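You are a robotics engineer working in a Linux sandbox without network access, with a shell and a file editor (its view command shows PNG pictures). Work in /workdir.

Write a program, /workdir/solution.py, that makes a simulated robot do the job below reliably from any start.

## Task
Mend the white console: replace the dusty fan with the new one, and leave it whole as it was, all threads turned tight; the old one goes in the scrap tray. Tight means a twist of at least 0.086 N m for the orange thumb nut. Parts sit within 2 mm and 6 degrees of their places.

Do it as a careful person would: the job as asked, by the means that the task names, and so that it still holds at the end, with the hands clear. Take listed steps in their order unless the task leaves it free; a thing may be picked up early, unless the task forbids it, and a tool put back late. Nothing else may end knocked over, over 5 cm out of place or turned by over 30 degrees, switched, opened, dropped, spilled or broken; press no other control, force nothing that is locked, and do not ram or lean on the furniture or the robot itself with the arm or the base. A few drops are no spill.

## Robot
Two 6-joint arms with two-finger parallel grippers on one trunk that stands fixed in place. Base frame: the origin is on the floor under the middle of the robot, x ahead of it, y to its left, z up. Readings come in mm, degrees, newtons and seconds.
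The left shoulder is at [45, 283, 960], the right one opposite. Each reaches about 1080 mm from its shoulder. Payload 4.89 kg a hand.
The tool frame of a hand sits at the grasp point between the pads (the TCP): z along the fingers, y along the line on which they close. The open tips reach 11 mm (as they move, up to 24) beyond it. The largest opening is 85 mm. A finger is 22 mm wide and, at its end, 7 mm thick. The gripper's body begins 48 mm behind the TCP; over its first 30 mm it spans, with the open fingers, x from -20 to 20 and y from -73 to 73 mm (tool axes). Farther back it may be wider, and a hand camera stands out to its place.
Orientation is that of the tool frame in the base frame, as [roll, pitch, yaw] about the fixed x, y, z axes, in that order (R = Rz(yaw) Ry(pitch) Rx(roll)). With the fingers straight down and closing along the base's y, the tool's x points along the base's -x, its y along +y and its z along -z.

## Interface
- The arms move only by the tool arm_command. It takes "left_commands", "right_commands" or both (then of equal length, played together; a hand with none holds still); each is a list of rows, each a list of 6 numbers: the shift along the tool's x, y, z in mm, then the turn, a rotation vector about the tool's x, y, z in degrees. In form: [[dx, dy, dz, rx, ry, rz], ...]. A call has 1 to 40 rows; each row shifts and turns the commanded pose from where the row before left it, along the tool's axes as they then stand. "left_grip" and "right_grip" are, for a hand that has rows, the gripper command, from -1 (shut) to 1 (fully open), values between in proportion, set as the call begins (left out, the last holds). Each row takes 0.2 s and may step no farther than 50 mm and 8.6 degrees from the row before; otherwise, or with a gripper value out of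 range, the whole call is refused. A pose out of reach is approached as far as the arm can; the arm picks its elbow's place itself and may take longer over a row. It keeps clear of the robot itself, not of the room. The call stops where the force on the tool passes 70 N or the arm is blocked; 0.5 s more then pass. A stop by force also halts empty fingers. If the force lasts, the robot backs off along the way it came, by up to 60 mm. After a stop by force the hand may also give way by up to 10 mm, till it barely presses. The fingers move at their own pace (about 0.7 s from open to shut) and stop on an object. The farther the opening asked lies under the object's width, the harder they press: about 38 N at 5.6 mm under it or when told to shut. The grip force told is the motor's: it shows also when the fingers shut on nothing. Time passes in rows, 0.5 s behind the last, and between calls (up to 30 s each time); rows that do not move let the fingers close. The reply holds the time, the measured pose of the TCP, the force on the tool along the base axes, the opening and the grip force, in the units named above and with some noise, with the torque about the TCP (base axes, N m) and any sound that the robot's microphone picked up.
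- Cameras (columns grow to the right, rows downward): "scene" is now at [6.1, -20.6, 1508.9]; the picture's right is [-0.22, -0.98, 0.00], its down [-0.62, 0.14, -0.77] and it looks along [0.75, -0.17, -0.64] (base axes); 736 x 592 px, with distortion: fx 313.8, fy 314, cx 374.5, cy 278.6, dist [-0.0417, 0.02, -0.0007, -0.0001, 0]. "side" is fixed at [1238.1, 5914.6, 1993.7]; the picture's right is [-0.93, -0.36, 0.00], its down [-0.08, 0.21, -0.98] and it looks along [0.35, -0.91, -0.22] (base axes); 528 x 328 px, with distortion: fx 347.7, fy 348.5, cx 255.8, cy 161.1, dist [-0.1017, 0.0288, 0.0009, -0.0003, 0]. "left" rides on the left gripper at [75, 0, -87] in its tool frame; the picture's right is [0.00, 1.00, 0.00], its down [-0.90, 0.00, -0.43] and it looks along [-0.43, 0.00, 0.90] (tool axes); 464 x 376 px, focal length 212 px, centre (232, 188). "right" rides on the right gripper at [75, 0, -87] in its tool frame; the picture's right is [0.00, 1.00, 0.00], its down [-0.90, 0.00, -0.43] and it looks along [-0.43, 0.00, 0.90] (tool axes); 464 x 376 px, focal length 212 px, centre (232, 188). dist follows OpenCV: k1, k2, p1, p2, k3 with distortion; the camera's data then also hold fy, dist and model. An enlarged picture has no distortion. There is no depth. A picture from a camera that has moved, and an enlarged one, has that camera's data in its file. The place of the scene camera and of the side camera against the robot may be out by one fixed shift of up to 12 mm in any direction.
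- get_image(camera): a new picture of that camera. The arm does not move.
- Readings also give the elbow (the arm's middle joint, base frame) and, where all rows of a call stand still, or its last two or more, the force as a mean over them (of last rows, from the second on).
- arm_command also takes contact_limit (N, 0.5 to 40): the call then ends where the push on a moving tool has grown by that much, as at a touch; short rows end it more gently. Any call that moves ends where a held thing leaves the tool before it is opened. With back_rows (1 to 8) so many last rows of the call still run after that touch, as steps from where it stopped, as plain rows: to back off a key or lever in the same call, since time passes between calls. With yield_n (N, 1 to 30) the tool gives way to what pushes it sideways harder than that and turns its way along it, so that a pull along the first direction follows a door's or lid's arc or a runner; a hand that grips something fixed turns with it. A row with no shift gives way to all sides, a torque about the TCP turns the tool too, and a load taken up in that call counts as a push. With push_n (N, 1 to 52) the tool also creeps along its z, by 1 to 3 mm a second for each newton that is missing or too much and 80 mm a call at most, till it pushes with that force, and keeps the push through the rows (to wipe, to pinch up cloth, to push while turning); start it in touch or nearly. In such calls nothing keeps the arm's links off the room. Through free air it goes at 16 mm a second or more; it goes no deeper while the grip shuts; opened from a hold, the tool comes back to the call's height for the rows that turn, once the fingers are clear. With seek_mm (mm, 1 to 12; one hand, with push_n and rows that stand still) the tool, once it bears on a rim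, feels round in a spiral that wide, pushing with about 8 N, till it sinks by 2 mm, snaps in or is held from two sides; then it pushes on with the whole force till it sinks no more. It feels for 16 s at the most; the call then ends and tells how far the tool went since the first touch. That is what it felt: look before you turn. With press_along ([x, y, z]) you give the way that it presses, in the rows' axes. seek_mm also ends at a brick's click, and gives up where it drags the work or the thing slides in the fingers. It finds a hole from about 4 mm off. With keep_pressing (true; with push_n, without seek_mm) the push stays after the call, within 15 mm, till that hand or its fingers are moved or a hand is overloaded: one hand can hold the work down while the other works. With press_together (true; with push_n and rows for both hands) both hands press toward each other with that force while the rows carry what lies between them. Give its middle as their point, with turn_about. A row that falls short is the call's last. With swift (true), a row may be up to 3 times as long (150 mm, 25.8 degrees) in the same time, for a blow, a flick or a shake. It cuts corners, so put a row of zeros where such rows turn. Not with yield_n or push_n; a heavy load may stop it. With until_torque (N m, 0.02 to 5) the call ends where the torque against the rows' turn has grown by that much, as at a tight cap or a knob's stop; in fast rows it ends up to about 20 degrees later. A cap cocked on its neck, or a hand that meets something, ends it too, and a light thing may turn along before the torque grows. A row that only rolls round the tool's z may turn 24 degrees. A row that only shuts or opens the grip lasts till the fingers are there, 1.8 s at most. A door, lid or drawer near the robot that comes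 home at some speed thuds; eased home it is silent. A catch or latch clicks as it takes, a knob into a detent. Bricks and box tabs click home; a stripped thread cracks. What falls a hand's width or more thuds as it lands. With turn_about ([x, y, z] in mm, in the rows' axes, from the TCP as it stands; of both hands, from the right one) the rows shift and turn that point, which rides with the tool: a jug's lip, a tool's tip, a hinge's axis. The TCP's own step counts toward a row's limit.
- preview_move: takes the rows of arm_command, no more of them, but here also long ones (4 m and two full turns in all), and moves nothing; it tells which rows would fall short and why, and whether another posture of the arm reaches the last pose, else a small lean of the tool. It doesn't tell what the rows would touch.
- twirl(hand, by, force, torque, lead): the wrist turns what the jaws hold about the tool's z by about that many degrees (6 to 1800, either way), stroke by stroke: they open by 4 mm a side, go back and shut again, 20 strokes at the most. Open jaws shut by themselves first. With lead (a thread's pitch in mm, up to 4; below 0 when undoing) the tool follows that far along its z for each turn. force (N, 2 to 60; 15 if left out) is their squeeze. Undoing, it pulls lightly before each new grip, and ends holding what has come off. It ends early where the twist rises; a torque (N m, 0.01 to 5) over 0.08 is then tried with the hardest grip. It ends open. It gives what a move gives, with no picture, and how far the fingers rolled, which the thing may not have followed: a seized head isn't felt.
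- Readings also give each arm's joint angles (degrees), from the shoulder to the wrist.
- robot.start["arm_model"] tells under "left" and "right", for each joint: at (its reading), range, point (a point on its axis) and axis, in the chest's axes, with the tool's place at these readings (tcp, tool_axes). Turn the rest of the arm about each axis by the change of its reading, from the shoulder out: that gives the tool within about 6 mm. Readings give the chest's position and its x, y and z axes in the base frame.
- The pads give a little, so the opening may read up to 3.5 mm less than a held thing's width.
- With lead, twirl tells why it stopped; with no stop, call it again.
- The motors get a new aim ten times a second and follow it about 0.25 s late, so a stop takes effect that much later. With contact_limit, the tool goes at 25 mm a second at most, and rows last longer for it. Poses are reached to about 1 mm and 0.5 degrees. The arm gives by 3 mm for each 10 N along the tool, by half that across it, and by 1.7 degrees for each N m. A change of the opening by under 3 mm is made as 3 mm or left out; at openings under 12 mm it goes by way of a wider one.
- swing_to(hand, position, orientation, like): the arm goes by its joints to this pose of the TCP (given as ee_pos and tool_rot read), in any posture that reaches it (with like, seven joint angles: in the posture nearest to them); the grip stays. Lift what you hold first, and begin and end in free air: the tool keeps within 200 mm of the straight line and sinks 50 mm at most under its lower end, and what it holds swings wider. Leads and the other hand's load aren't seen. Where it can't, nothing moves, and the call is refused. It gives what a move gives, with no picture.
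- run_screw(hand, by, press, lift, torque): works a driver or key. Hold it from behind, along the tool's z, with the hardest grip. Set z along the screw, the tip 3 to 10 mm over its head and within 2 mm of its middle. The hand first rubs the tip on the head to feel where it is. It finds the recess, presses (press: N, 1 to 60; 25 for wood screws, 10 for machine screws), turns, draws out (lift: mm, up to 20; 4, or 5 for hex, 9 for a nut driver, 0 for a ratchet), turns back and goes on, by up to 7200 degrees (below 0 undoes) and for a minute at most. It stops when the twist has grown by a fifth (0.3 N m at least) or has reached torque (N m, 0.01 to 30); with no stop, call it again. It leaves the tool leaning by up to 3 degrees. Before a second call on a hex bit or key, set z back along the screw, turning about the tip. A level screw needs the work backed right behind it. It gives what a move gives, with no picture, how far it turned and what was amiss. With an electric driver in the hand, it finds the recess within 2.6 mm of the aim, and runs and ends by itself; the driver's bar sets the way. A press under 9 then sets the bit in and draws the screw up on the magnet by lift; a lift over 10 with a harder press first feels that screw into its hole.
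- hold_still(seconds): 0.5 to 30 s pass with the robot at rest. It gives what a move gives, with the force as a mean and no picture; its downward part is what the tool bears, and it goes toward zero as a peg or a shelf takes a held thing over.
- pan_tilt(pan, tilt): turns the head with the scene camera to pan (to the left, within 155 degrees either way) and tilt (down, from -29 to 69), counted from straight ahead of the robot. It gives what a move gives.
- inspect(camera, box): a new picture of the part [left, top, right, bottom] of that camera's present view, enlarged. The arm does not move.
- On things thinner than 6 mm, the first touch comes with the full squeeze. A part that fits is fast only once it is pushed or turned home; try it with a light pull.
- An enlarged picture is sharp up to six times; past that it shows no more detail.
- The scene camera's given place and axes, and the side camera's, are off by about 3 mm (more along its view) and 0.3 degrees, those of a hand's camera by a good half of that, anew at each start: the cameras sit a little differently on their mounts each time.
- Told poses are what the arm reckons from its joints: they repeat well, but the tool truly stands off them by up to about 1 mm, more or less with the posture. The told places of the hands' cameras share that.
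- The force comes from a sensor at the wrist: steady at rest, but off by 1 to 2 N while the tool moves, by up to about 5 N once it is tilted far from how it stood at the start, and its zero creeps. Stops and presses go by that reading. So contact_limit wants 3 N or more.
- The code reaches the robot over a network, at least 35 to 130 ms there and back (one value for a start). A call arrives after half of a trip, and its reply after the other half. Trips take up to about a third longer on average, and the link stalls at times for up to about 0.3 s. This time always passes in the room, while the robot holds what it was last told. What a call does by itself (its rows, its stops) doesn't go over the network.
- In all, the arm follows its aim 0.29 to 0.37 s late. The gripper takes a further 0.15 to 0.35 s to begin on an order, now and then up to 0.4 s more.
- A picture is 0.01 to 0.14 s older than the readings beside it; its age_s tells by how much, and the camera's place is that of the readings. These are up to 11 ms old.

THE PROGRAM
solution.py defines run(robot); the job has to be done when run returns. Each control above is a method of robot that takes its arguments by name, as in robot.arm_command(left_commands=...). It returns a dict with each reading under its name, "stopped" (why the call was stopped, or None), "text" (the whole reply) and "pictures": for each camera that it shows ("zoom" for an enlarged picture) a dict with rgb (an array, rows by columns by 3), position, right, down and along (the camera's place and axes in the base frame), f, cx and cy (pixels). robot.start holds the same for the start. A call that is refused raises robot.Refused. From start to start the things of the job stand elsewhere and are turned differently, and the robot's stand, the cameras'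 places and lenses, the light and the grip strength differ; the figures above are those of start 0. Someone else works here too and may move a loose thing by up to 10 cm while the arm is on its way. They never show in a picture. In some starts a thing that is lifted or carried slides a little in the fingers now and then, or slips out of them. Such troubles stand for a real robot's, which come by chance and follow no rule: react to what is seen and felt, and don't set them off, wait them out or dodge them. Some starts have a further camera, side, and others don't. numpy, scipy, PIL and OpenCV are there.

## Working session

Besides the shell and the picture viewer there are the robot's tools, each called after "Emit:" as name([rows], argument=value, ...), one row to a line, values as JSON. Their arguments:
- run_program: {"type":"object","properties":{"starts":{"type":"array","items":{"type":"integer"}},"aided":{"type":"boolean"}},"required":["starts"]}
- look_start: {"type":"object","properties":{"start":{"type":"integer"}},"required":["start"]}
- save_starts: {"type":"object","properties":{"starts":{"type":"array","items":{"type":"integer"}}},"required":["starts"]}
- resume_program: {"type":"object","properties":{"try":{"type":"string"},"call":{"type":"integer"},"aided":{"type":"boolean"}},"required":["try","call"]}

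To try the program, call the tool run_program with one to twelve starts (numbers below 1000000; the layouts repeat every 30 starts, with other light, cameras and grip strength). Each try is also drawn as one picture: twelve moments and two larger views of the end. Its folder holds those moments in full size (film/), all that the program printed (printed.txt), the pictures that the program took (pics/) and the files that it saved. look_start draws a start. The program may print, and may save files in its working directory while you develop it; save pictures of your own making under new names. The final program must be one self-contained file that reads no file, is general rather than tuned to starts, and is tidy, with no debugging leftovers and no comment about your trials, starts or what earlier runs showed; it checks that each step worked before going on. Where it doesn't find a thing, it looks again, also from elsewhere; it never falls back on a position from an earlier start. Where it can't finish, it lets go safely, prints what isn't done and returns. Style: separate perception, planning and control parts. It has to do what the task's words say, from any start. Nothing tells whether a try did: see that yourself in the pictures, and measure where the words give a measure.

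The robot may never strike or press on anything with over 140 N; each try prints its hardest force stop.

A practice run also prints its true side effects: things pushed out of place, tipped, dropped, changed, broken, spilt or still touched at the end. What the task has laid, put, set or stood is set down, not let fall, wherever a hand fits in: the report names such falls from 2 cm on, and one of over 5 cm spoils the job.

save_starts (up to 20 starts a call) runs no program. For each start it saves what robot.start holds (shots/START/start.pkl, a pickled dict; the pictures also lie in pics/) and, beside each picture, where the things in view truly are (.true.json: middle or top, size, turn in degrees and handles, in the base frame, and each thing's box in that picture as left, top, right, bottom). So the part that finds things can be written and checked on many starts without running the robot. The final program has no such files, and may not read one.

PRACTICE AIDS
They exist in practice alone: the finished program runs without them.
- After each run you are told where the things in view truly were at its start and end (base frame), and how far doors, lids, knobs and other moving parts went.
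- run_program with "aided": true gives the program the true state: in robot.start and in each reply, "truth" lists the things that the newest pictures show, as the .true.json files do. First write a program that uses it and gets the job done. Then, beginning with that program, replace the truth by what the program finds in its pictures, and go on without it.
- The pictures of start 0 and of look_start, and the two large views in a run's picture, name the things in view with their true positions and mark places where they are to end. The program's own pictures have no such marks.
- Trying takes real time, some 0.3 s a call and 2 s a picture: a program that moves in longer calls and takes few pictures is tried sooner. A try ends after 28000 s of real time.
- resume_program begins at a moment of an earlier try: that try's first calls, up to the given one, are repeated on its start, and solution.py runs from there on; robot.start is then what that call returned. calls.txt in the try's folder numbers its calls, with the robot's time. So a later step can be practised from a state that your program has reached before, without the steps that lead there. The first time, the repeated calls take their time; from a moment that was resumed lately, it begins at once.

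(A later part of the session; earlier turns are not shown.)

```bash
cd /workdir && sed -n 228,275p src/60_job.py && cat src/30_spot.py && cat dev/t15.py
```

```text
                    return
        raise Unfinished(f"the {part.name} is not to be seen")

    def sight_in_console(self, part):
        """Looks for a part in its seat, and tells whether it is there."""
        self.hover(self.console)
        view = self.arm.look()
        self.sight_console(view)
        if part.seat is None:
            self.assign_studs(view)
        part.place = self.console @ part.seat
        if part.kind.radius < 50:
            view = self.arm.look(part.kind.surround(part.place, 8))
        found = part.best_of(view, locate(view, part.kind, [part.place], 3, 4, LYING if part.kind.is_nut else FREE))
        if found is not None:
            part.place = found.place
        return found is not None

    def assign_studs(self, view):
        seats = [pose((x, y, NUT_SEAT)) for x, y in product((-STUD_PITCH, STUD_PITCH), repeat=2)]
        seats = [seat for seat in seats if self.nuts[0].has_colour(view, self.console @ seat)]
        if len(seats) != len(self.nuts):
            raise Mishap("the two thumb nuts are not to be seen")
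        for nut, seat in zip(self.nuts, seats):
            nut.seat, nut.place = seat, self.console @ seat

    # ---- Taking and laying down

    def take(self, part):
        """Gets a part into the fingers, right side up if it is to be used again."""
        if self.arm.load is not part:
            self.pick_up(part)
        if part.kind in RIGHTED and part is not self.old_fan:
            self.turn_over(part)

    def pick_up(self, part):
        """Takes hold of a part and lifts it clear, wherever it is."""
        if not (part.seated and self.sight_in_console(part)):
            part.seated = False
            self.find(part)
            if part.kind.is_nut:
                self.recover(part)
            part.seated = apart(part.place, self.console @ part.seat) < 8
        if part.seated and part.kind.is_nut:
            self.unscrew(part)
        else:
            self.close_on(part)
        self.lift()
# ======================================================================================================
# Perception: finding things from afar
# ======================================================================================================

def console_pattern(half, grain, yaw):
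    """How bright the closed console and the mat round it are in red, seen from above, and where that holds."""
    steps = np.arange(-round(half / grain), round(half / grain) + 1) * grain
    points = carry(pose(yaw=-yaw), np.stack([*np.meshgrid(steps, steps), np.zeros((len(steps),) * 2)], -1))
    u, v = np.abs(points[..., 0]), np.abs(points[..., 1])
    pattern = np.select([(u < 32) & (v < 8), (u < 52) & (v > 15) & (v < 57), (u > 77) & (u < 113) & (v < 70),
                         (u < 125) & (v < 90)], [0.2, 0.65, 0.7, 1.0], 0.55)
    return cv2.GaussianBlur(pattern.astype(np.float32), (0, 0), 0.8), ((u < 135) & (v < 100)).astype(np.float32)


def spot_console(view, plane, reach, grain=4.0):
    """How much (up to 1) the likeliest place within reach of a plane's origin looks like the console, and its pose."""
    half = CONSOLE.radius + 15
    image, seen = view.from_above(plane, reach + half, grain)
    red, seen = cv2.GaussianBlur(image[..., 0] / 255, (0, 0), 0.8) * seen, seen.astype(np.float32)
    best = (0.0, plane)
    for yaw in range(0, 180, 3):
        pattern, mask = console_pattern(half, grain, yaw)
        area, a, aa, b, bb, ab = (cv2.matchTemplate(first, second * mask, cv2.TM_CCORR) for first, second in (
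            (seen, 1), (red, 1), (red * red, 1), (seen, pattern), (seen, pattern * pattern), (red, pattern)))
        area = np.maximum(area, 1)
        spread = (aa - a * a / area + 1e-3 * area) * (bb - b * b / area + 1e-3 * area)
        score = (ab - a * b / area) / np.sqrt(np.maximum(spread, 1e-6)) * np.minimum(area / mask.sum() / 0.8, 1)
        row, column = np.unravel_index(score.argmax(), score.shape)
        if score[row, column] > best[0]:
            x, y = (np.array([column, row]) - (len(score) - 1) / 2) * grain
            best = (float(score[row, column]), plane @ pose((x, y, 0), yaw))
    return best


def white_balance(view, console):
    """The gains of red, green and blue that make the console's top a light grey."""
    return 205 / np.percentile(view.colours(carry(console, box((0, 0), (72, 80), 0)[:, :3])), 70, axis=0)


def is_blue(colours):
    return tint(colours)[..., 2] - tint(colours)[..., 0] > 0.12


def is_brown(colours):
    return (tint(colours)[..., 0] - tint(colours)[..., 2] > 0.03) & (tint(colours)[..., 0] < 0.48)


def is_orange(colours):
    red, green, blue = np.moveaxis(tint(colours), -1, 0)
    return (red > 0.44) & (green - blue > 0.1 * (red - blue)) & (green - blue < 0.6 * (red - blue))


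def is_red(colours):
    return (tint(colours)[..., 0] > 0.46) & ~is_orange(colours)


def is_grey(colours):
    return np.ptp(tint(colours), axis=-1) < 0.08


def orange_patch(view, point):
    """The pixels of the orange patch that is nearest to a point and not too small for a nut, or None."""
    colours = cv2.GaussianBlur(view.rgb, (0, 0), 1)
    shaded = (colours[..., 0] > 1.15 * colours[..., 1] + 1) & (colours[..., 0] < 90) & ~is_red(colours)
    mask = cv2.morphologyEx((is_orange(colours) | shaded).astype(np.uint8), cv2.MORPH_OPEN, np.ones((3, 3)))
    _, labels, stats, middles = cv2.connectedComponentsWithStats(mask)
    large = 1 + np.flatnonzero(stats[1:, cv2.CC_STAT_AREA] > 50 * view.pixels_per_mm(point) ** 2)
    if not len(large):
        return None
    return np.argwhere(labels == large[np.linalg.norm(middles[large] - view.project(point), axis=1).argmin()])[:, ::-1]


def extents(patches):
    """How far each patch of pixels reaches in each of a number of directions."""
    return np.concatenate([(pixels @ circle((0, 0), 1, 0)[:, :2].T).max(0) for pixels in patches])


def locate_toppled_nut(views, guess):
    """Fits of a nut that lies at a steep tilt near a guess, by its outlines in pictures from different places."""
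    def misfit(middle):
        hull = carry(middle @ inverse(NUT_MIDDLE), NUT_HULL)
        return extents([view.project(hull) for view in views]) - outlines, np.ones(len(outlines))

    patches = [orange_patch(view, guess[:3, 3]) for view in views]
    if any(patch is None for patch in patches):
        return []
    outlines, scale, fits = extents(patches), views[0].pixels_per_mm(guess[:3, 3]), []
    slack = np.array([30, 30, 30, 40, 40, 1])
    for yaw, tilt in product(range(0, 360, 60), (50, 130)):
        start = guess @ NUT_MIDDLE @ pose(yaw=yaw) @ pitched(tilt)
        middle = start @ twist(solve(lambda s: misfit(start @ twist(s)), np.zeros(6), slack, 1.0, rounds=12))
        quality = 0.85 * np.exp(-(misfit(middle)[0] / scale / 0.9) ** 2).mean()   # outlines tell less than edges
        fits.append(Fit(NUT, middle @ inverse(NUT_MIDDLE), quality, seen=1.0))
    return sorted((found for found in fits if tilt_of(found.place) > STEEP), key=lambda found: -found.merit)


def shows_collar(view, place):
    """Tells whether a standing nut, seen from straight above, has the ring of shade that lies round its collar."""
    rings = np.array([circle((0, 0), radius, 9)[:, :3] for radius in (3.6, 5.6, 7.0)])
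    inner, ring, outer = np.median(view.sample(view.project(carry(place, rings)))[..., 0], axis=1)
    return ring < 0.975 * min(inner, outer)


def locate_nut(views, guess, levels):
    """Fits of a nut that lies near a guess: upright, upside down or toppled. The first view is from above."""
    toppled = locate_toppled_nut(views, guess)
    outlined = [pose((found.place @ NUT_MIDDLE)[:3, 3]) @ inverse(NUT_MIDDLE) for found in toppled[:1]]
    guesses = [guess, *[place for place in outlined if np.linalg.norm((place - guess)[:3, 3]) > 10]]
    standing = [found for place in guesses for found in locate_in_both(views, NUT, place, levels)]
    for found in standing:
        if shows_collar(views[0], found.place):
            found.place = found.place @ NUT_MIDDLE @ pitched(180) @ inverse(NUT_MIDDLE)
    return standing + toppled


def locate_loose(views, kind, guess, levels):
    """Fits of a thing that lies near a guess, with any side up."""
    if kind.is_nut:
        return locate_nut(views, guess, levels)
    fits = []
    for side, place in sides_of(kind, guess):
        leads = locate_in_both(views, side, place, levels)
        fits += leads + [found for lead in leads[:4] for other, there in sides_of(side, lead.place) if other is not side
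                         for found in fit_in_both(views, other, there)]
    return fits


@dataclass(eq=False)
class Part:
    """One thing of the job."""
    name: str
    kind: Kind
    colour: object          # a test that the colours at the marks pass
    marks: np.ndarray
    seat: np.ndarray = None     # its pose in the console
    rim: float = 0.0            # the height over the seat at which it meets what guides it
    push: float = 10.0          # the force in N that takes it home
    place: np.ndarray = None    # where it was last seen, laid or held
    seated: bool = False
    dropped: bool = False

    def has_colour(self, view, place):
        colours = view.colours(carry(place, self.marks[:, :3]))
        return len(colours) > 0 and self.colour(colours).mean() > 0.5

    def best_of(self, view, fits):
        """The first of the fits that is good and has the right colour, or None."""
        return next((f for f in fits if f.merit >= self.kind.good and self.has_colour(view, f.place)), None)


class Ground:
    """A map, in the console's frame, of where the mat and the bench are seen to be bare."""
    HALF, GRAIN = 700.0, 4.0
    FRONT, BACK = -190.0, 120.0     # the bench is used no farther than this from the console's middle line

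    def __init__(self):
        steps = np.arange(-self.HALF, self.HALF + 1, self.GRAIN)
        self.xy = np.stack(np.meshgrid(steps, steps), -1)
        self.bare = {level: np.zeros(self.xy.shape[:2], bool) for level in (BOARD_TOP, BENCH_TOP)}

    def plain(self, view, console, level):
        """The colours at a level, and where they are near, in sight and without an edge but a shadow's soft one."""
        image, seen = view.from_above(raised(console, level), self.HALF, self.GRAIN / 2)
        sharp, soft = (cv2.GaussianBlur(16 * np.sqrt(image), (0, 0), blur) for blur in (1.2, 4.0))
        slopes = [np.hypot(*np.gradient(picture, axis=(0, 1))).max(-1) for picture in (sharp, sharp - soft)]
        near = np.linalg.norm(carry(inverse(console), view.camera[:3, 3])[:2] - self.xy, axis=-1) < 400
        smooth = (seen & ((slopes[0] < 3) | (slopes[1] < 1.8))).astype(np.uint8)
        return (sharp[::2, ::2] / 16) ** 2, cv2.erode(smooth, np.ones((2, 2)))[::2, ::2] * near

    def add(self, view, console):
        view = view.behind(*view.screens, (console, CONSOLE_BODY))
        colours, plain = self.plain(view, console, BOARD_TOP)
        self.bare[BOARD_TOP] |= cv2.morphologyEx(plain * is_blue(colours), cv2.MORPH_OPEN, np.ones((5, 5))) > 0
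        colours, plain = self.plain(view, console, BENCH_TOP)
        pale = plain * is_grey(colours) * (colours.mean(-1) > 60) * (self.xy[..., 1] < self.BACK)
        _, patches = cv2.connectedComponents(cv2.morphologyEx(pale, cv2.MORPH_OPEN, np.ones((5, 5))))
        known = (cv2.dilate(self.bare[BOARD_TOP].astype(np.uint8), np.ones((15, 15))) > 0) | self.bare[BENCH_TOP]
        beside_mat = np.bincount(patches[known], minlength=patches.max() + 1)
        self.bare[BENCH_TOP] |= (patches > 0) & (beside_mat[patches] > 20)


exec(open('dev/tv.py').read())
import json
_st,_=start_views(0)
MOUNT=inverse(pose(_st['right_ee_pos'],axes=Rotation.from_euler('xyz',_st['right_tool_rot'],degrees=True).as_matrix()))@camera_pose(_st['pictures']['right'])
def PV(run,tag,w=85,err=np.eye(4)):
    d=RD(run)+'/pics/'+tag; p=json.load(open(d+'.json')); p['rgb']=cv2.imread(d+'.png')[:,:,::-1]
    c=camera_pose(p); return View(p,c@err,c@inverse(MOUNT),w)
if __name__=='__main__':
    run='058_start94'; err=twist(np.r_[0,0,2,0,0,0])
    vs=[PV(run,t,85,err) for t in ('294_zoom','296_zoom')]
    # guess from the tool
    ims=[];L=[]
    pl=at_height(levelled(vs[1].tool@DOWN),788); print(S(pl))
    v=PV(run,'291_right',85,err)
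    fs=sorted(locate_tilted(v,GUARD,at_height(levelled(v.tool),788),120,lambda p:(740,758)),key=lambda f:-f.merit)
    for f in fs[:3]: print('coarse',S(f.place),f.merit)
    g=fs[0].place
    for k in (GUARD,UPTURNED_GUARD):
        fs=sorted(locate_in_both(vs,k,raised(g,GUARD.face-k.face),818+np.array([-78,-68,-64,-27,-17,0.])),key=lambda f:-f.merit)
        for f in fs[:2]: print(k.face,S(f.place),f.merit, carry(f.place,k.corners)[:,2].min())
        for v in vs:
            ims.append(overlay(v,k,fs[0].place)); L.append('%d %.2f'%(k.face,fit([v],k,fs[0].place,TILTED).merit))
    mont(ims,2,700,'dev/t.png',L)
```

```bash
cd /workdir && cat src/20_vision.py
```

```text
# ======================================================================================================
# Perception: pictures and fits
# ======================================================================================================

def camera_pose(picture):
    axes = np.column_stack([picture["right"], picture["down"], picture["along"]])
    return pose(picture["position"], axes=Rotation.from_matrix(axes).as_matrix())


def tint(colours):
    """Colours without their brightness."""
    return colours / (colours.sum(-1, keepdims=True) + 15)


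def ray_hits_boxes(eye, points, boxes):
    """Which of the points lie behind one of the boxes, seen from the eye."""
    way = points - eye
    way[np.abs(way) < 1e-9] = 1e-9
    hit = np.zeros(points.shape[:-1], bool)
    for low, high in boxes:
        a, b = (low - eye) / way, (high - eye) / way
        enter, leave = np.minimum(a, b).max(-1), np.maximum(a, b).min(-1)
        hit |= (enter < leave) & (enter < 1) & (leave > 0)
    return hit


class View:
    """A picture with its camera's pose. For a hand's camera, also where the hand stands in its way."""

    def __init__(self, picture, camera=None, tool=None, opening=85.0, balance=1.0):
        self.rgb = (np.asarray(picture["rgb"]) * balance).astype(np.float32)
        self.camera = camera_pose(picture) if camera is None else camera
        self.focal = np.array([picture["f"], picture.get("fy", picture["f"])], float)
        self.centre = np.array([picture["cx"], picture["cy"]], float) - 0.5
        self.dist = picture.get("dist")
        self.tool, self.opening = tool, opening
        self.screens = []   # further things in the way, as a pose and boxes in it

    def behind(self, *screens):
        """The same view with these things in the way."""
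        view = copy(self)
        view.screens = list(screens)
        return view

    def suited_to(self, kind, place):
        """The same view less what would pass for edges of a thing at this place: a mesh, or shades of red."""
        view = copy(self)
        if kind is FILTER:
            size = 2 * int(MESH_PITCH / 2 * self.pixels_per_mm(place[:3, 3])) + 1
            view.rgb = cv2.morphologyEx(self.rgb, cv2.MORPH_OPEN, np.ones((min(size, 15),) * 2))
        if kind is TRAY:
            view.rgb = 200 * np.clip((tint(self.rgb)[..., [0, 0, 0]] - 0.35) / 0.1, 0, 1)
        return view

    def project(self, points):
        local = carry(inverse(self.camera), points)
        x, y = np.moveaxis(local[..., :2] / np.maximum(local[..., 2:], 1e-3), -1, 0)
        if self.dist is not None:
            k1, k2, p1, p2, k3 = self.dist
            r = np.minimum(x * x + y * y, 4.0)
            gain = 1 + r * (k1 + r * (k2 + r * k3))
            x, y = x * gain + 2 * p1 * x * y + p2 * (r + 2 * x * x), y * gain + p1 * (r + 2 * y * y) + 2 * p2 * x * y
        return np.stack([x, y], -1) * self.focal + self.centre

    def pixels_per_mm(self, point):
        return self.focal[0] / max(carry(inverse(self.camera), point)[2], 1.0)

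    def pixels_apart(self, a, b):
        return float(np.linalg.norm(self.project(a[:3, 3]) - self.project(b[:3, 3])))

    def shows(self, points, margin=2):
        pixels = self.project(points)
        seen = ((pixels >= margin) & (pixels <= np.array(self.rgb.shape[1::-1]) - 1 - margin)).all(-1)
        hand = [] if self.tool is None else [(self.tool, gripper_boxes(self.opening))]
        for frame, boxes in hand + self.screens:
            back = inverse(frame)
            seen &= ~ray_hits_boxes(carry(back, self.camera[:3, 3]), carry(back, points), boxes)
        return seen

    def box_round(self, points):
        """A part of the picture that holds the points, of the picture's own shape and a sixth of its size at least."""
        size = np.array(self.rgb.shape[1::-1])
        pixels = np.clip(self.project(points), 0, size)
        half = size / 2 * np.clip((np.ptp(pixels, axis=0) / size).max(), 1 / 6, 1)
        middle = np.clip((pixels.min(0) + pixels.max(0)) / 2, half, size - half)
        return [int(value) for value in np.r_[middle - half, middle + half]]

    def sample(self, pixels):
        pixels = np.clip(pixels, -1e4, 1e4).astype(np.float32)
        return cv2.remap(self.rgb, pixels[..., 0], pixels[..., 1], cv2.INTER_LINEAR, borderMode=cv2.BORDER_REPLICATE)

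    def colours(self, points):
        """The colours of those of the points that are in sight."""
        return self.sample(self.project(points)[None])[0][self.shows(points)]

    def from_above(self, plane, half, grain):
        """The plane as a square picture, rows along its y and columns along its x, and where that is in sight."""
        steps = np.arange(-round(half / grain), round(half / grain) + 1) * grain
        points = carry(plane, np.stack([*np.meshgrid(steps, steps), np.zeros((len(steps),) * 2)], -1))
        stride = max(1, len(steps) // 100)
        seen = self.shows(points[::stride, ::stride]).astype(np.uint8)
        seen = cv2.erode(cv2.resize(seen, points.shape[:2], interpolation=cv2.INTER_NEAREST), np.ones((3, 3)))
        return self.sample(self.project(points)), seen > 0


def thinned(shape, count):
    return shape[np.unique(np.linspace(0, len(shape) - 1, count).astype(int))]


def edge_likeness(image, seen, kind):
    """How much (up to 1) each pixel looks like an edge, without and with a sign, for normals in 16 directions."""
    image = cv2.GaussianBlur(16 * np.sqrt(image), (0, 0), 0.8)
    dx, dy = cv2.Sobel(image, cv2.CV_32F, 1, 0) / 8, cv2.Sobel(image, cv2.CV_32F, 0, 1) / 8
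    channel = np.array(kind.channel, np.float32)
    gx, gy = dx @ channel, dy @ channel
    xx, xy, yy = (dx * dx).mean(-1), (dx * dy).mean(-1), (dy * dy).mean(-1)
    angle = np.arange(16, dtype=np.float32)[:, None, None] * np.pi / 8
    c, s = np.cos(angle), np.sin(angle)
    likeness = np.stack([(c * c * xx + 2 * c * s * xy + s * s * yy) / (xx + yy + 4),
                         np.maximum((c * gx + s * gy) / np.sqrt(gx * gx + gy * gy + 4), 0)])
    return np.where(seen, likeness * likeness * likeness, np.float32(0.2))


def direction_index(x, y, sign):
    return (np.rint(np.arctan2(y, x) * (8 / np.pi)).astype(int) + 8 * (sign < 0)) % 16


def squareness(eye, positions, normals):
    """1 for faces that are turned well toward the eye, down to 0 for those seen edge-on, which fit any line."""
    rays = eye - positions
    return np.clip(2.8 * (rays * normals).sum(-1) / np.linalg.norm(rays, axis=-1), 0, 1)


def search(view, kind, plane, reach, yaws, count=3):
    """The poses on a plane, within reach of its origin, at which the picture's edges run most like the kind's."""
    shape = thinned(kind.shape[np.abs(kind.shape[:, 2] - kind.face) < 2], 160)
    grain = max(kind.grain, reach / 200)
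    rim = int(np.linalg.norm(shape[:, :2], axis=1).max() / grain) + 2
    likeness = edge_likeness(*view.from_above(plane @ pose((0, 0, kind.face)), reach + rim * grain, grain), kind)
    size = likeness.shape[-1] - 2 * rim
    best, best_yaw = np.full((size, size), -1.0, np.float32), np.zeros((size, size))
    for yaw in yaws:
        score = np.zeros((size, size), np.float32)
        x, y, _, nx, ny, _, sign, _ = spun(shape, yaw).T
        columns, rows = rim + np.rint(np.array([x, y]) / grain).astype(int)
        for signed, index, row, column in zip(np.abs(sign).astype(int), direction_index(nx, ny, sign), rows, columns):
            score += likeness[signed, index, row:row + size, column:column + size]
        best_yaw[score > best] = yaw
        best = np.maximum(best, score)
    found = []
    for _ in range(count):
        row, column = np.unravel_index(best.argmax(), best.shape)
        if best[row, column] < 0:
            break
        x, y = (np.array([column, row]) - (size - 1) / 2) * grain
        found.append(plane @ pose((x, y, 0), best_yaw[row, column]))
        cv2.circle(best, (int(column), int(row)), int(4 / grain), -1.0, -1)
    return found


class TiltedSearch:
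    """A search for a thing that may have come to rest at any tilt, round the origin of a level plane.

    Many poses are tried at random and the best ones are improved step by step, at first on smeared edges.
    """

    def __init__(self, view, kind, plane, reach):
        self.kind, self.plane, self.reach, self.grain = kind, plane, reach, 1.5 * kind.grain
        self.shape = thinned(kind.shape[kind.shape[:, 7] <= 0], 48).astype(np.float32)
        self.eye = carry(inverse(plane), view.camera[:3, 3]).astype(np.float32)
        self.sharp = edge_likeness(*view.from_above(plane, reach + 1.5 * kind.radius, self.grain), kind)
        self.random = np.random.default_rng(0)

    def smeared(self, span):
        kernel = np.ones((2 * round(span / self.grain) + 1,) * 2)
        return np.array([[cv2.GaussianBlur(cv2.dilate(layer, kernel), (3, 3), 0.6) for layer in layers]
                         for layers in self.sharp])

    def scores(self, likeness, positions, axes):
        rows = axes.astype(np.float32).transpose(1, 0, 2)
        x, y, z = rows @ self.shape[:, :3].T + (positions - self.eye).T[..., None].astype(np.float32)
        dx, dy, dz = rows @ np.cross(UP, self.shape[:, 3:6]).T.astype(np.float32)
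        last, sign = likeness.shape[-1] - 1, self.shape[:, 6]
        column, row = (np.clip((eye - ray / z * self.eye[2]) / self.grain + last / 2 + 0.5, 0, last).astype(int)
                       for eye, ray in zip(self.eye, (x, y)))
        index = direction_index(y * dz - dy * z, dx * z - x * dz, sign)
        scores = likeness[np.abs(sign).astype(int), index, row, column].mean(-1)
        return scores * squareness(self.eye, positions, axes[..., 2])

    def best(self, likeness, positions, axes):
        """The score, the position and the axes of the best of the poses."""
        scores = self.scores(likeness, positions, axes)
        return scores.max(), positions[scores.argmax()], axes[scores.argmax()]

    def run(self, floor_at):
        """The likeliest poses. floor_at gives the lowest and the highest level on which the thing may stand."""
        span, size = self.kind.radius / 14, 3000
        lean = self.random.uniform(-50, 50, (size, 3)) * [1, 1, 0]
        axes = (Rotation.from_rotvec(lean, degrees=True)
                * Rotation.from_rotvec(np.outer(self.random.uniform(-np.pi, np.pi, size), UP))).as_matrix()
        depth = -(axes[:, 2] @ self.kind.corners.T).min(1)
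        likeness, leads = self.smeared(span), []
        for cell in product(np.arange(-self.reach, self.reach + 1, 2.5 * span), repeat=2):
            low, high = np.array(floor_at(self.plane @ pose((*cell, 0)))) - self.plane[2, 3]
            positions = self.random.uniform((-span, -span, low), (span, span, high), (size, 3)) + (*cell, 0)
            leads.append(self.best(likeness, positions + np.outer(depth, UP), axes))
        for step, kept in zip(span * np.array([0.7, 0.5, 0.35, 0.25, 0.15, 0.1]), (120, 80, 60, 40, 30, 20)):
            likeness = self.smeared(step)
            shifts = self.random.normal(0, step, (size // 3, 3)) * [1, 1, 2]
            spread = step / self.kind.radius * np.array([3, 3, 1])
            turns = Rotation.from_rotvec(self.random.normal(0, spread, shifts.shape)).as_matrix()
            leads = [self.best(likeness, position + shifts, axes @ turns)
                     for _, position, axes in sorted(leads, key=lambda lead: -lead[0])[:kept]]
        leads.sort(key=lambda lead: -lead[0])
        return [self.plane @ pose(position, axes=axes) for _, position, axes in leads]


def match_edges(view, kind, place, span):
    """For each point of the shape in sight, the nearest strong edge of the picture within span mm across it.

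    Gives the points, the edges' pixels, the normals in the picture and weights that are 0 where none is found.
    """
    points, normals = carry(place, kind.shape[:, :3]), kind.shape[:, 3:6] @ place[:3, :3].T
    facing = ((view.camera[:3, 3] - points) * normals).sum(1)
    seen = view.shows(points, margin=4) & (facing * kind.shape[:, 7] >= 0)
    points, normals, signs = points[seen], normals[seen], kind.shape[seen, 6:7]
    if not len(points):
        return kind.shape[seen, :3], np.zeros((0, 2)), np.zeros((0, 2)), np.zeros(0)
    pixels = view.project(points)
    along = view.project(points + 0.1 * np.cross(place[:3, 2], normals)) - pixels
    along /= np.linalg.norm(along, axis=1, keepdims=True)
    across = along[:, ::-1] * [1, -1]
    across *= np.sign(((view.project(points + 0.1 * normals) - pixels) * across).sum(1, keepdims=True))
    reach = max(span * view.pixels_per_mm(place[:3, 3]), 1.5)
    offsets = np.arange(-np.ceil(2 * reach + 3.6), np.ceil(2 * reach + 3.6) + 1) / 2
    line = pixels[:, None] + offsets[:, None] * across[:, None]
    profile = sum(view.sample(line + side * along[:, None]) for side in (-1.2, 0, 1.2)) / 3
    slope = cv2.GaussianBlur(np.gradient(profile, 0.5, axis=1), (7, 1), 1.2)
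    strength = np.where(signs == 0, np.sqrt((slope ** 2).mean(-1)), signs * (slope @ np.array(kind.channel)))
    middle = strength[:, 1:-1]
    peak = (middle >= strength[:, :-2]) & (middle > strength[:, 2:]) & (np.abs(offsets[1:-1]) <= reach)
    merit = np.where(peak, np.sqrt(np.maximum(middle, 0)) * np.exp(-(offsets[1:-1] / reach) ** 2), 0)
    rows, index = np.arange(len(points)), merit.argmax(1) + 1
    before, top, after = (strength[rows, index + k] for k in (-1, 0, 1))
    offset = offsets[index] + 0.25 * (before - after) / np.minimum(before - 2 * top + after, -1e-6)
    contrast = top / (1.0 + 0.015 * profile[rows, index].mean(-1))
    weights = np.where(merit.max(1) > 0, np.clip(contrast - 0.6, 0, 2) / 2, 0)
    return kind.shape[seen, :3], pixels + np.clip(offset, -reach, reach)[:, None] * across, across, weights


def solve(misfit, state, slack, noise, rounds=3):
    """Robust least squares. misfit gives residuals and weights; slack is how far each unknown may stray from 0.

    Residuals of up to about three times the noise are never left out as strays.
    """
    for _ in range(rounds):
        residual, weights = misfit(state)
        if weights.sum() < 5:
            break
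        jacobian = np.column_stack([(misfit(state + 1e-3 * unit)[0] - residual) / 1e-3 for unit in np.eye(len(state))])
        scale = max(1.5 * np.median(np.abs(residual[weights > 0])), noise)
        weights = weights * np.maximum(1 - (residual / (3.5 * scale)) ** 2, 0) ** 2 / (2 * scale) ** 2
        normal = jacobian.T @ (weights[:, None] * jacobian) + np.diag(1 / slack ** 2)
        state = state - np.linalg.solve(normal, jacobian.T @ (weights * residual) + state / slack ** 2)
    return state


def edge_misfit(views, matches, place):
    residuals = [((view.project(carry(place, points)) - pixels) * across).sum(1)
                 for view, (points, pixels, across, _) in zip(views, matches)]
    return np.concatenate(residuals), np.concatenate([match[3] for match in matches])


@dataclass
class Fit:
    kind: Kind
    place: np.ndarray
    quality: float      # the share of the points in sight that lie on an edge
    seen: float         # the share of the points that are in sight

    @property
    def merit(self):
        return self.quality * min(1.0, self.seen / 0.25)


LYING = np.array([10, 10, 0.05, 0.05, 0.05, 10])    # the slack of a thing on a known face
UPRIGHT = np.array([10, 10, 5.0, 0.05, 0.05, 10])
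FREE = np.array([10, 10, 5.0, 5.0, 5.0, 10])
TILTED = np.array([10, 10, 8.0, 15.0, 15.0, 10])
HELD = np.array([10, 10, 3.0, 0.3, 3.0, 10])        # between the pads it can tilt about its y alone


def fit(views, kind, guess, slack, spans=(2.0, 1.4, 1.0, 0.7, 0.5)):
    """Draws a guessed pose onto the edges in the pictures."""
    state, scale = np.zeros(6), views[0].pixels_per_mm(guess[:3, 3])
    for span in spans:
        matches = [match_edges(view, kind, guess @ twist(state), span) for view in views]
        noise = 0.25 + 0.3 * (span - spans[-1]) * scale
        state = solve(lambda s: edge_misfit(views, matches, guess @ twist(s)), state, slack, noise)
    place = guess @ twist(state)
    residual, weights = edge_misfit(views, matches, place)
    quality = (np.minimum(2 * weights, 1) * (np.abs(residual) < max(0.7, 0.25 * scale))).sum() / max(len(weights), 1)
    quality *= squareness(views[0].camera[:3, 3], place[:3, 3], place[:3, 2])
    return Fit(kind, place, float(quality), len(weights) / len(views) / len(kind.shape))


def calibrate(views, places, top):
    """The error of the camera's told pose, as a pose in the camera's frame, and the console's true pose.

    The views show the closed console at different turns of the wrist, places are its poses as each view
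    has them, and top is the height of its top as felt by the fingers.
    """
    told = [view.camera for view in views]
    console = at_height(levelled(places[0]), top)
    slack = np.array([3, 3, 3, 0.25, 0.25, 0.25, 10, 10, 0.02, 0.1, 0.1, 5])

    def placed(state):
        for view, camera in zip(views, told):
            view.camera = camera @ twist(state[:6])
        return console @ twist(state[6:])

    matches = [match_edges(view, CLOSED_CONSOLE, place, 0.6) for view, place in zip(views, places)]
    state = np.zeros(12)
    for noise in (10.0, 3.0, 1.0, 0.25):
        state = solve(lambda s: edge_misfit(views, matches, placed(s)), state, slack, noise, rounds=5)
    return twist(state[:6]), placed(state)


def locate(view, kind, guesses, reach, swing, slack, count=3):
    """Fits of a thing that lies within reach and swing of one of the guessed poses, best first."""
    view = view.suited_to(kind, guesses[0])
    step = min(np.degrees(2 * max(kind.grain, reach / 150) / kind.radius), 8.0)
    steps = int(min(swing, kind.period / 2) / step + 0.5)
    fits = [fit([view], kind, start, slack) for guess in guesses
            for start in search(view, kind, guess, reach, np.arange(-steps, steps + 1) * step, count)]
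    return sorted(fits, key=lambda f: -f.merit)


def locate_tilted(view, kind, plane, reach, floor_at):
    """Fits of a thing that lies at any tilt within reach of a level plane's origin."""
    view = view.suited_to(kind, plane)
    return [fit([view], kind, start, TILTED, spans=(3.0, 2.0, 1.4, 1.0, 0.7, 0.5))
            for start in TiltedSearch(view, kind, plane, reach).run(floor_at)]


def poses_near(kind, guess, levels):
    """Poses that a loose thing may have if it seems to lie at a guess: flat on one of the levels, or tilted."""
    poses = [at_height(levelled(guess), level) for level in levels if abs(level - guess[2, 3]) < 15] + [guess]
    if not kind.is_nut:
        poses += [guess @ twist(np.r_[0, 0, 0, 12 * np.cos(way), 12 * np.sin(way), 0])
                  for way in np.arange(6) * np.pi / 3]
    if kind.period == 180:
        poses += [guess @ pose(yaw=90)]     # the outline is square, or nearly
    return poses


def fit_in_both(views, kind, lead):
    """The fit of a thing in two pictures from different places, if they agree on it, as a list of one or none."""
    views = [view.suited_to(kind, lead) for view in views]
    if kind.is_nut:     # a nut is too small for its size in one picture to tell its height
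        lead = fit(views, kind, lead, UPRIGHT).place
    first, last = (fit([view], kind, lead, LYING if kind.is_nut else TILTED) for view in views)
    gap = np.linalg.norm((first.place - last.place)[:3, 3])
    return [Fit(kind, last.place, (first.merit + last.merit) / 2 - 0.03 * gap, seen=1.0)] if gap < 4 else []


def locate_in_both(views, kind, guess, levels):
    """Fits of a thing that lies about at a guess, on which two pictures from different places agree, best first."""
    swing, slack = (0, LYING) if kind.is_nut else (10, TILTED)
    guesses = poses_near(kind, guess, levels)
    leads = [found.place for view in views for found in locate(view, kind, guesses, 14, swing, slack, count=2)[:8]]
    return sorted((found for lead in leads for found in fit_in_both(views, kind, lead)), key=lambda f: -f.merit)


def locate_held(view, kind, guess):
    """The fit of a thing between the pads, where it may have slid down or tilted since the guess, or None."""
    def strayed(found):
        return np.abs(untwist(inverse(guess) @ found.place)).sum()

    slid = [guess @ twist(np.r_[0, 0, -drop, 0, tilt, 0]) for drop in (0, 3, 6) for tilt in (0, -6, 6)]
    fits = [found for found in locate(view, kind, slid, 10, 6, HELD, count=2)
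            if found.merit >= kind.good and abs((inverse(view.tool) @ found.place)[1, 3]) < 1.2]
    return max(fits, key=lambda found: found.merit - 0.006 * strayed(found), default=None)
```

```bash
cd /workdir && cat src/00_head.py src/10_shapes.py && cat src/50_arm.py
```

```text
"""Replace the dusty fan of the white console.

From the top down the console holds a hatch, a dust filter, two thumb nuts, a wire guard and the fan,
which sits on two studs. The right hand takes these out one by one, lays them on free spots, puts the
old fan in the scrap tray, and builds the stack up again round the new fan. A part that has slipped or
been moved is looked for and taken anew. The left hand only helps to turn over one that lies upside down.

Lengths are in mm and angles in degrees. A pose is a 4 x 4 matrix in the base frame.
"""
from copy import copy
from dataclasses import dataclass, replace
from itertools import product

import cv2
import numpy as np
from scipy.spatial.transform import Rotation

UP = np.array([0.0, 0.0, 1.0])


# ======================================================================================================
# Poses
# ======================================================================================================

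def pose(position=(0, 0, 0), yaw=0.0, axes=None):
    result = np.eye(4)
    result[:3, :3] = Rotation.from_euler("z", yaw, degrees=True).as_matrix() if axes is None else axes
    result[:3, 3] = position
    return result


def twist(step):
    """The pose of a shift and a rotation vector, six numbers in all."""
    return pose(step[:3], axes=Rotation.from_rotvec(step[3:], degrees=True).as_matrix())


def pitched(angle):
    return twist(np.r_[0, 0, 0, 0, angle, 0])


def untwist(frame):
    return np.r_[frame[:3, 3], Rotation.from_matrix(frame[:3, :3]).as_rotvec(degrees=True)]


def inverse(frame):
    return pose(-frame[:3, :3].T @ frame[:3, 3], axes=frame[:3, :3].T)


def carry(frame, points):
    return np.asarray(points, float) @ frame[:3, :3].T + frame[:3, 3]


def raised(frame, height):
    return pose(frame[:3, 3] + height * UP, axes=frame[:3, :3])


def at_height(frame, z):
    return raised(frame, z - frame[2, 3])


def heading(way):
    return float(np.degrees(np.arctan2(way[1], way[0])))


def yaw_of(frame):
    return heading(frame[:3, 0])


def fall_of(frame):
    """How far the frame's z stands from pointing up."""
    return float(np.degrees(np.arccos(np.clip(frame[2, 2], -1, 1))))


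def tilt_of(frame):
    """How far the frame's z stands from the vertical, up or down."""
    return 90 - abs(90 - fall_of(frame))


def levelled(frame):
    return pose(frame[:3, 3], yaw_of(frame))


def trued(frame, limit=2.0):
    """The pose, levelled if it is tilted by no more than a measurement may be out."""
    return levelled(frame) if fall_of(frame) < limit else frame


def eased(frame, limit):
    """The pose, tilted back toward the level as far as it is tilted beyond a limit."""
    excess = max(tilt_of(frame) - limit, 0)
    axis = np.cross(frame[:3, 2], UP) / np.sin(np.radians(limit + excess))
    return pose(frame[:3, 3], axes=Rotation.from_rotvec(excess * axis, degrees=True).as_matrix() @ frame[:3, :3])


def apart(a, b):
    """The distance of two poses, seen from above."""
    return float(np.linalg.norm(a[:2, 3] - b[:2, 3]))


def wrap(angle, period=360.0):
    return (angle + period / 2) % period - period / 2


def turned_near(frame, yaw, period):
    """The pose, among those that look alike every period degrees, whose yaw is nearest to the given one."""
    return frame @ pose(yaw=period * round(wrap(yaw - yaw_of(frame)) / period))


# ======================================================================================================
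# Perception: what the things look like
# ======================================================================================================
# A shape is a set of points on a thing's edges, one row each: position (3), the normal in the plane of
# the edge (3), a sign (1 if the normal points to the brighter side, -1 to the darker, 0 if unknown) and
# a side (1 if the edge shows only where its normal points toward the camera, -1 only away from it).

def edge(start, end, z, sign=0, spacing=3.0):
    """A straight edge. Its normal points to the right of the way from start to end."""
    start, end = np.array(start, float), np.array(end, float)
    length = np.linalg.norm(end - start)
    count = max(1, round(length / spacing))
    way = (end - start) / length
    xy = start + np.outer((np.arange(count) + 0.5) / count * length, way)
    return np.c_[xy, np.tile([z, way[1], -way[0], 0.0, sign, 0], (count, 1))]


def box(centre, half, z, sign=0, spacing=3.0, corner=0.0):
    """The four sides of a rectangle, less its corners, with the normals outward."""
    (x, y), (a, b) = centre, half
    c, d = a - corner, b - corner
    return np.vstack([edge((x - c, y - b), (x + c, y - b), z, sign, spacing),
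                      edge((x + a, y - d), (x + a, y + d), z, sign, spacing),
                      edge((x + c, y + b), (x - c, y + b), z, sign, spacing),
                      edge((x - a, y + d), (x - a, y - d), z, sign, spacing)])


def circle(centre, radius, z, sign=0, count=24):
    angle = (np.arange(count) + 0.5) * 2 * np.pi / count
    normal = np.c_[np.cos(angle), np.sin(angle)]
    return np.c_[centre + radius * normal, np.full(count, z), normal, np.tile([0, sign, 0], (count, 1))]


def spun(shape, *angles):
    """Copies of a shape, turned about its z."""
    turns = [pose(yaw=angle) for angle in angles]
    return np.vstack([np.c_[carry(t, shape[:, :3]), carry(t, shape[:, 3:6]), shape[:, 6:]] for t in turns])


def spokes(inner, outer, half, z):
    """Both sides of four bars along the diagonals."""
    return spun(np.vstack([edge((inner, y), (outer, y), z, 0, 2) for y in (-half, half)]), 45, 135, 225, 315)


def lifted(shape, height):
    return shape + [0, 0, height, 0, 0, 0, 0, 0]


def near_side(shape):
    return shape + [0, 0, 0, 0, 0, 0, 0, 1]


def far_side(shape):
    return shape - [0, 0, 0, 0, 0, 0, 0, 1]


@dataclass(eq=False)
class Kind:
    """A sort of thing. Its frame sits in the middle of its underside."""
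    shape: np.ndarray
    half: tuple             # half of its length and of its width
    face: float             # the height of the face that holds most of the shape
    height: float
    period: float           # it looks the same after a turn by this much
    grain: float = 1.0      # the size of a pixel in a search for it
    channel: tuple = (0.3, 0.5, 0.2)    # the mix of red, green and blue to which the signs apply
    grip_width: float = 0.0
    grip_floor: float = 0.0             # the height down to which the finger tips may reach
    good: float = 0.7                   # the least quality of a true fit
    thickness: float = 0.0              # of its rim, which ends at the face

    @property
    def is_nut(self):
        return self.period == 1

    @property
    def radius(self):
        return float(np.hypot(*self.half))

    @property
    def body(self):
        """A box round the thing, with its low and its high corner."""
        return np.array([[(-self.half[0], -self.half[1], 0), (*self.half, self.face)]], float)

    @property
    def corners(self):
        return np.array(list(product(*zip(*self.body[0]))))

    def surround(self, place, margin):
        """The corners of a box that is a margin wider than the thing at this place."""
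        return carry(place, self.corners + margin * np.sign(self.corners * [1, 1, 0]))


STUD_PITCH = 25.0           # the studs stand this far from the middle along both of the console's axes
STEEP = 15.0                # a nut that is tilted by more than this has fallen over
MESH_PITCH = 2.2            # of the dust filter's wires
QUARTERS = (0, 90, 180, 270)

CONSOLE_VENTS = spun(np.vstack([box((80 + 6 * i, 0), (1.0, 70), 0, 1, 10, 0.5) for i in range(6)]), 0, 180)
HATCH_VENTS = spun(np.vstack([box((0, 18 + 6 * i), (52, 1.2), 6, 1, 8, 0.7) for i in range(7)]), 0, 180)
HATCH_SHAPE = np.vstack([HATCH_VENTS, far_side(box((0, 0), (29.6, 6.7), 17, 1, 3, 3)),
                         near_side(box((0, 0), (30, 7), 6.5, 1, 3, 3))])
FILTER_SHAPE = np.vstack([box((0, 0), (53.75, 53.75), 6, 1, 5, 2), box((0, 0), (22, 6), 14, -1, 2, 1),
                          far_side(box((0, 0), (59.7, 59.7), 6, 0, 8, 2)),
                          near_side(box((0, 0), (59.7, 59.7), 0, 0, 8, 2))])
FAN_FRAME = np.vstack([box((0, 0), (30, 30), 15, 0, 2.5, 5), circle((0, 0), 27.25, 15, 0, 48),
                       near_side(box((0, 0), (30, 30), 0, 0, 2.5, 5))])
FAN_SHAPE = np.vstack([FAN_FRAME, spun(circle((25, 25), 2.5, 15, 1, 10), *QUARTERS), circle((0, 0), 8.5, 14, 0, 24)])
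UPTURNED_FAN_SHAPE = np.vstack([FAN_FRAME, spun(circle((25, 25), 3.45, 15, 0, 10), *QUARTERS),
                                circle((0, 0), 11, 15, 0, 24), spokes(13, 26, 1.15, 15)])
GUARD_WIRES = np.vstack([spun(box((25, 25), (6, 6), 2, 0, 1.5, 3), *QUARTERS), spokes(12, 27, 1.5, 2),
                         spun(circle((25, 25), 2.5, 2, 0, 10), *QUARTERS),
                         *[circle((0, 0), r + side, 1.85, 0, 20) for r in (15, 21, 27) for side in (-0.6, 0.4)]])
GUARD_SHAPE = np.vstack([GUARD_WIRES, circle((0, 0), 9, 9.5, 0, 48)])
UPTURNED_GUARD_SHAPE = lifted(np.vstack([GUARD_WIRES, circle((0, 0), 9, 2, 0, 48)]), 8)
NUT_SHAPE = np.vstack([circle((0, 0), 8.0, 10, -1, 48), circle((0, 0), 2.2, 10, 1, 16),
                       near_side(circle((0, 0), 7.9, 1.8, -1, 48))])
NUT_HULL = np.vstack([circle((0, 0), radius, z)[:, :3] for radius, z in ((4.7, 0), (8.1, 2.2), (8.1, 10))])
NUT_MIDDLE = pose((0, 0, 6.0))      # of the knurled part, over the collar
TRAY_SHAPE = box((0, 0), (57.5, 52.5), 25, -1, 4, 10)

HATCH = Kind(HATCH_SHAPE, (65, 65), 6, 18, 180, grip_width=14, grip_floor=6)
FILTER = Kind(FILTER_SHAPE, (59.7, 59.7), 6, 14, 180, grip_width=12, grip_floor=6)
GUARD = Kind(GUARD_SHAPE, (31, 31), 2, 10, 90, grain=0.6, grip_width=18, grip_floor=2.5, good=0.55, thickness=2)
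UPTURNED_GUARD = replace(GUARD, shape=UPTURNED_GUARD_SHAPE, face=10, grip_width=55)
FAN = Kind(FAN_SHAPE, (30, 30), 15, 15, 90, grain=0.8, grip_width=60, grip_floor=3, good=0.55, thickness=15)
UPTURNED_FAN = replace(FAN, shape=UPTURNED_FAN_SHAPE)
NUT = Kind(NUT_SHAPE, (8, 8), 10, 10, 1, grain=0.6, channel=(1.0, -0.4, -0.6), grip_width=16, grip_floor=0.3,
           good=0.55)
NUT_BY_ENDS = replace(NUT, grip_width=10)
TRAY = Kind(TRAY_SHAPE, (57.5, 52.5), 25, 25, 180, grain=1.5)
RIGHTED = {UPTURNED_GUARD: GUARD, UPTURNED_FAN: FAN}

# The console's frame sits in the middle of its top, with x along its length. Heights count from there.
CONSOLE = Kind(np.vstack([CONSOLE_VENTS, box((0, 0), (65.5, 65.5), 0, 1, 5, 3)]), (125, 90), 0, 0, 180)
CLOSED_CONSOLE = Kind(np.vstack([CONSOLE_VENTS, lifted(HATCH_SHAPE, -6)]), (125, 90), 0, 12, 180)
HATCH_SEAT, FILTER_SEAT, NUT_SEAT, GUARD_SEAT, FAN_SEAT = -6.0, -18.0, -25.0, -27.0, -42.0
BOARD_TOP, BENCH_TOP = -68.0, -78.0
TRAY_FLOOR = 4.0
WELL_HALF = 52.0
WELL_EDGES = np.vstack([box((0, 0), (half, half), z)[:, :3] for half, z in ((65.5, 0), (60, -6), (WELL_HALF, -18))])
CONSOLE_BODY = np.array([[(-128, -93, -68), (128, 93, 1)]], float)


def sides_of(kind, place):
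    """The kinds as which a thing may lie, with either side up, each with its pose for the face to stay in place."""
    sides = next((pair for pair in RIGHTED.items() if kind in pair), (kind,))
    return [(side, place @ pose((0, 0, kind.face - side.face))) for side in sides]


def tip_reach(opening):
    """How far the finger tips stand out beyond the TCP."""
    return float(np.interp(opening, [0, 14, 26, 40, 60, 70, 85], [24.2, 24.4, 23.8, 22.2, 18.8, 16.1, 11.0]))


def gripper_boxes(opening):
    """The hand as boxes in the tool frame, each with its low and its high corner."""
    inner, tip = opening / 2, tip_reach(opening)
    finger = [[(-11.5, inner, tip - 39), (11.5, inner + 8, tip)],
              [(-8, inner + 6, tip - 50), (8, inner + 15, tip - 14)],
              [(-14, inner + 5, tip - 55), (14, inner + 26, tip - 31)],
              [(-20, min(inner + 2, 30), -75), (20, min(inner + 40, 73), tip - 42)]]
    other = [[(low[0], -high[1], low[2]), (high[0], -low[1], high[2])] for low, high in finger]
    return np.array(finger + other + [[(-30, -42, -150), (30, 42, -62)]], float)


# ======================================================================================================
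# Control
# ======================================================================================================

class Mishap(Exception):
    """A step went wrong in a way that another attempt may mend."""


class Blocked(Mishap):
    """The arm could not go where it was sent."""


class Unfinished(Exception):
    """The job cannot go on."""


STILL = np.zeros(6)


class Arm:
    """One arm with its gripper and its camera."""

    def __init__(self, robot, side):
        self.robot, self.side = robot, side
        self.reach = Reach(robot.start, side)
        self.note(robot.start)
        self.first_picture = robot.start["pictures"][side]
        self.mount = inverse(self.tool) @ camera_pose(self.first_picture)
        self.camera_error, self.balance = np.eye(4), 1.0
        self.load, self.held = None, None   # the part in the fingers, and its pose in the tool's frame

    def note(self, reply):
        def reading(name):
            return np.array(reply[f"{self.side}_{name}"], float)

        axes = Rotation.from_euler("xyz", reading("tool_rot"), degrees=True).as_matrix()
        self.tool = pose(reading("ee_pos"), axes=axes)
        self.torque = reading("ft_torque")[2]
        self.width = float(reading("width"))
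        self.wrist = reading("joint angles")[-1] * (-1 if self.side == "left" else 1)    # the arms are mirrored
        self.stopped = reply["stopped"]

    def play(self, rows, opening=None, **options):
        """Plays rows and tells whether they ran to their end. Raises Mishap if the part in the fingers is lost."""
        if opening is not None:
            options[f"{self.side}_grip"] = float(np.clip(2 * opening / WIDE_OPEN - 1, -1, 1))
        for first in range(0, len(rows), 40):
            options[f"{self.side}_commands"] = [[float(value) for value in row] for row in rows[first:first + 40]]
            self.note(self.robot.arm_command(**options))
            if self.stopped:
                break
        if self.load and self.width < self.load.kind.grip_width - 5:
            lost, self.load = self.load, None
            lost.place, lost.seated, lost.dropped = self.tool @ self.held, False, True
            self.play([STILL], opening=opening_for(lost.kind))
            raise Mishap(f"the {lost.name} slipped out of the fingers")
        return not self.stopped

    def move(self, *stops, opening=None):
        """Goes through the poses in free air, and comes to rest.

        Rows count from the commanded pose, which a push leaves ahead of the true one: that takes a second go.
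        """
        for way in (stops, stops[-1:]):
            rows = [row for start, end in zip([self.tool, *way], way) for row in rows_between(start, end)]
            if not self.play([*rows, STILL], opening):
                break
            if np.linalg.norm((self.tool - stops[-1])[:3, 3]) < 6:
                return
        self.play([STILL] * 3)
        raise Blocked("the arm did not get to where it was sent")

    def travel(self, target, height, opening=None):
        """Goes up to a height, across, and down to the target."""
        if self.tool[2, 3] < height - 3:
            self.move(self.reach.drawn_in(at_height(self.tool, height), 4))
        above = self.reach.drawn_in(at_height(target, max(height, target[2, 3])), 4)
        self.untangle(above)
        self.move(above, target, opening=opening)

    def untangle(self, target):
        """Rolls the hand on the spot where the turn to the target is long, or must go the long way round."""
        turn = self.reach.roll(target) - self.wrist - (self.reach.bearing(target) - self.reach.bearing(self.tool))
        if abs(turn) > 100:
            self.roll_to(np.clip(self.wrist + turn, -WRIST_STOP, WRIST_STOP))

    def roll_to(self, wrist):
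        self.play(roll_rows(wrist - self.wrist))

    def settle(self, target, tolerance):
        """Works the last tenths of a millimetre out of the pose. The joints stick, so each try takes a run-up."""
        for _ in range(3):
            error = untwist(inverse(self.tool) @ target)
            if np.hypot(*error[:2]) < tolerance and abs(error[5]) < tolerance:
                return
            outward = self.reach.outward(self.tool)
            away = twist(np.r_[self.tool[:3, :3].T @ (3 * np.cross(UP, outward) - 3 * outward + UP), 0, 0, 1])
            self.play([untwist(away), STILL, untwist(inverse(away) @ twist(error * [0.5, 0.5, 0, 0, 0, 0.5]))])

    def advance(self, distance, limit, way=(0, 0, 1)):
        """Goes slowly along a way in the tool's axes, and tells whether a push of limit N stopped the hand."""
        count = int(abs(distance) / 2.5) + 1
        return not self.play([np.r_[way, 0, 0, 0] * distance / count] * count, contact_limit=limit)

    def creep_to(self, target):
        """Goes slowly to a pose, and tells whether it got there without a touch."""
        return self.play(rows_between(self.tool, target, 4), contact_limit=6)

    def feel(self, distance, limit=4.0):
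        """Goes down slowly, or up for a distance under 0, and tells whether something stopped the hand."""
        return self.advance(distance, limit, self.tool[:3, :3].T @ -UP)

    def feel_down_to(self, height, limit=4.0):
        return self.feel(self.tool[2, 3] - height, limit)

    def seek(self, push):
        """Feels round for the held part's way in and pushes it home. Tells whether it is guided now."""
        self.play([STILL] * 2, push_n=push, seek_mm=3)
        return "two sides" in (self.stopped or "")

    def grip(self, part):
        """Closes the fingers in two goes, so that they meet the part gently."""
        self.play([STILL], opening=part.kind.grip_width + 1.5)
        self.play([STILL], opening=0)
        if not -3.5 < self.width - part.kind.grip_width < 2:
            self.play([STILL], opening=opening_for(part.kind))
            raise Mishap(f"the fingers did not get hold of the {part.name}")
        self.load, self.held = part, squared(inverse(self.tool) @ part.place)

    def release(self, room=8.0):
        part, self.load = self.load, None
        part.place = self.tool @ self.held
        self.play([STILL], opening=part.kind.grip_width + room)

    def pinch(self, tool, thickness, height):
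        """Comes from a height to a pose with the fingers sideways, and closes them on the rim between them."""
        before = tool @ pose((0, 0, -35))
        self.travel(at_height(hanging(before), height), height, thickness + 20)
        self.move(before)
        if self.creep_to(tool):
            self.play([STILL], opening=thickness + 1.5)
            self.play([STILL], opening=0)
        if not self.pinches(thickness):
            raise Mishap(f"the {self.side} hand did not get hold of the rim")

    def pinches(self, thickness):
        return max(thickness - 3.5, 0.6) < self.width < thickness + 2

    def withdraw(self, rest):
        """Lets go of a rim, backs away from it and goes to a pose of rest."""
        if tilt_of(self.tool) > 45:
            self.play([STILL], opening=self.width + 18)
            self.move(self.tool @ pose((0, 0, -35)))
            self.move(at_height(hanging(self.tool), rest[2, 3]))
        self.travel(rest, rest[2, 3])

    def view_of(self, picture):
        camera = camera_pose(picture)
        view = View(picture, camera @ self.camera_error, camera @ inverse(self.mount), self.width, self.balance)
        view.screens = [(view.tool @ self.held, self.load.kind.body)] if self.load else []
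        return view

    def look(self, points=None):
        """A new picture, enlarged round the points if there are any."""
        if points is None:
            return self.view_of(self.robot.get_image(camera=self.side)["pictures"][self.side])
        box = View(self.first_picture, self.tool @ self.mount @ self.camera_error).box_round(points)
        return self.view_of(self.robot.inspect(camera=self.side, box=box)["pictures"]["zoom"])
```

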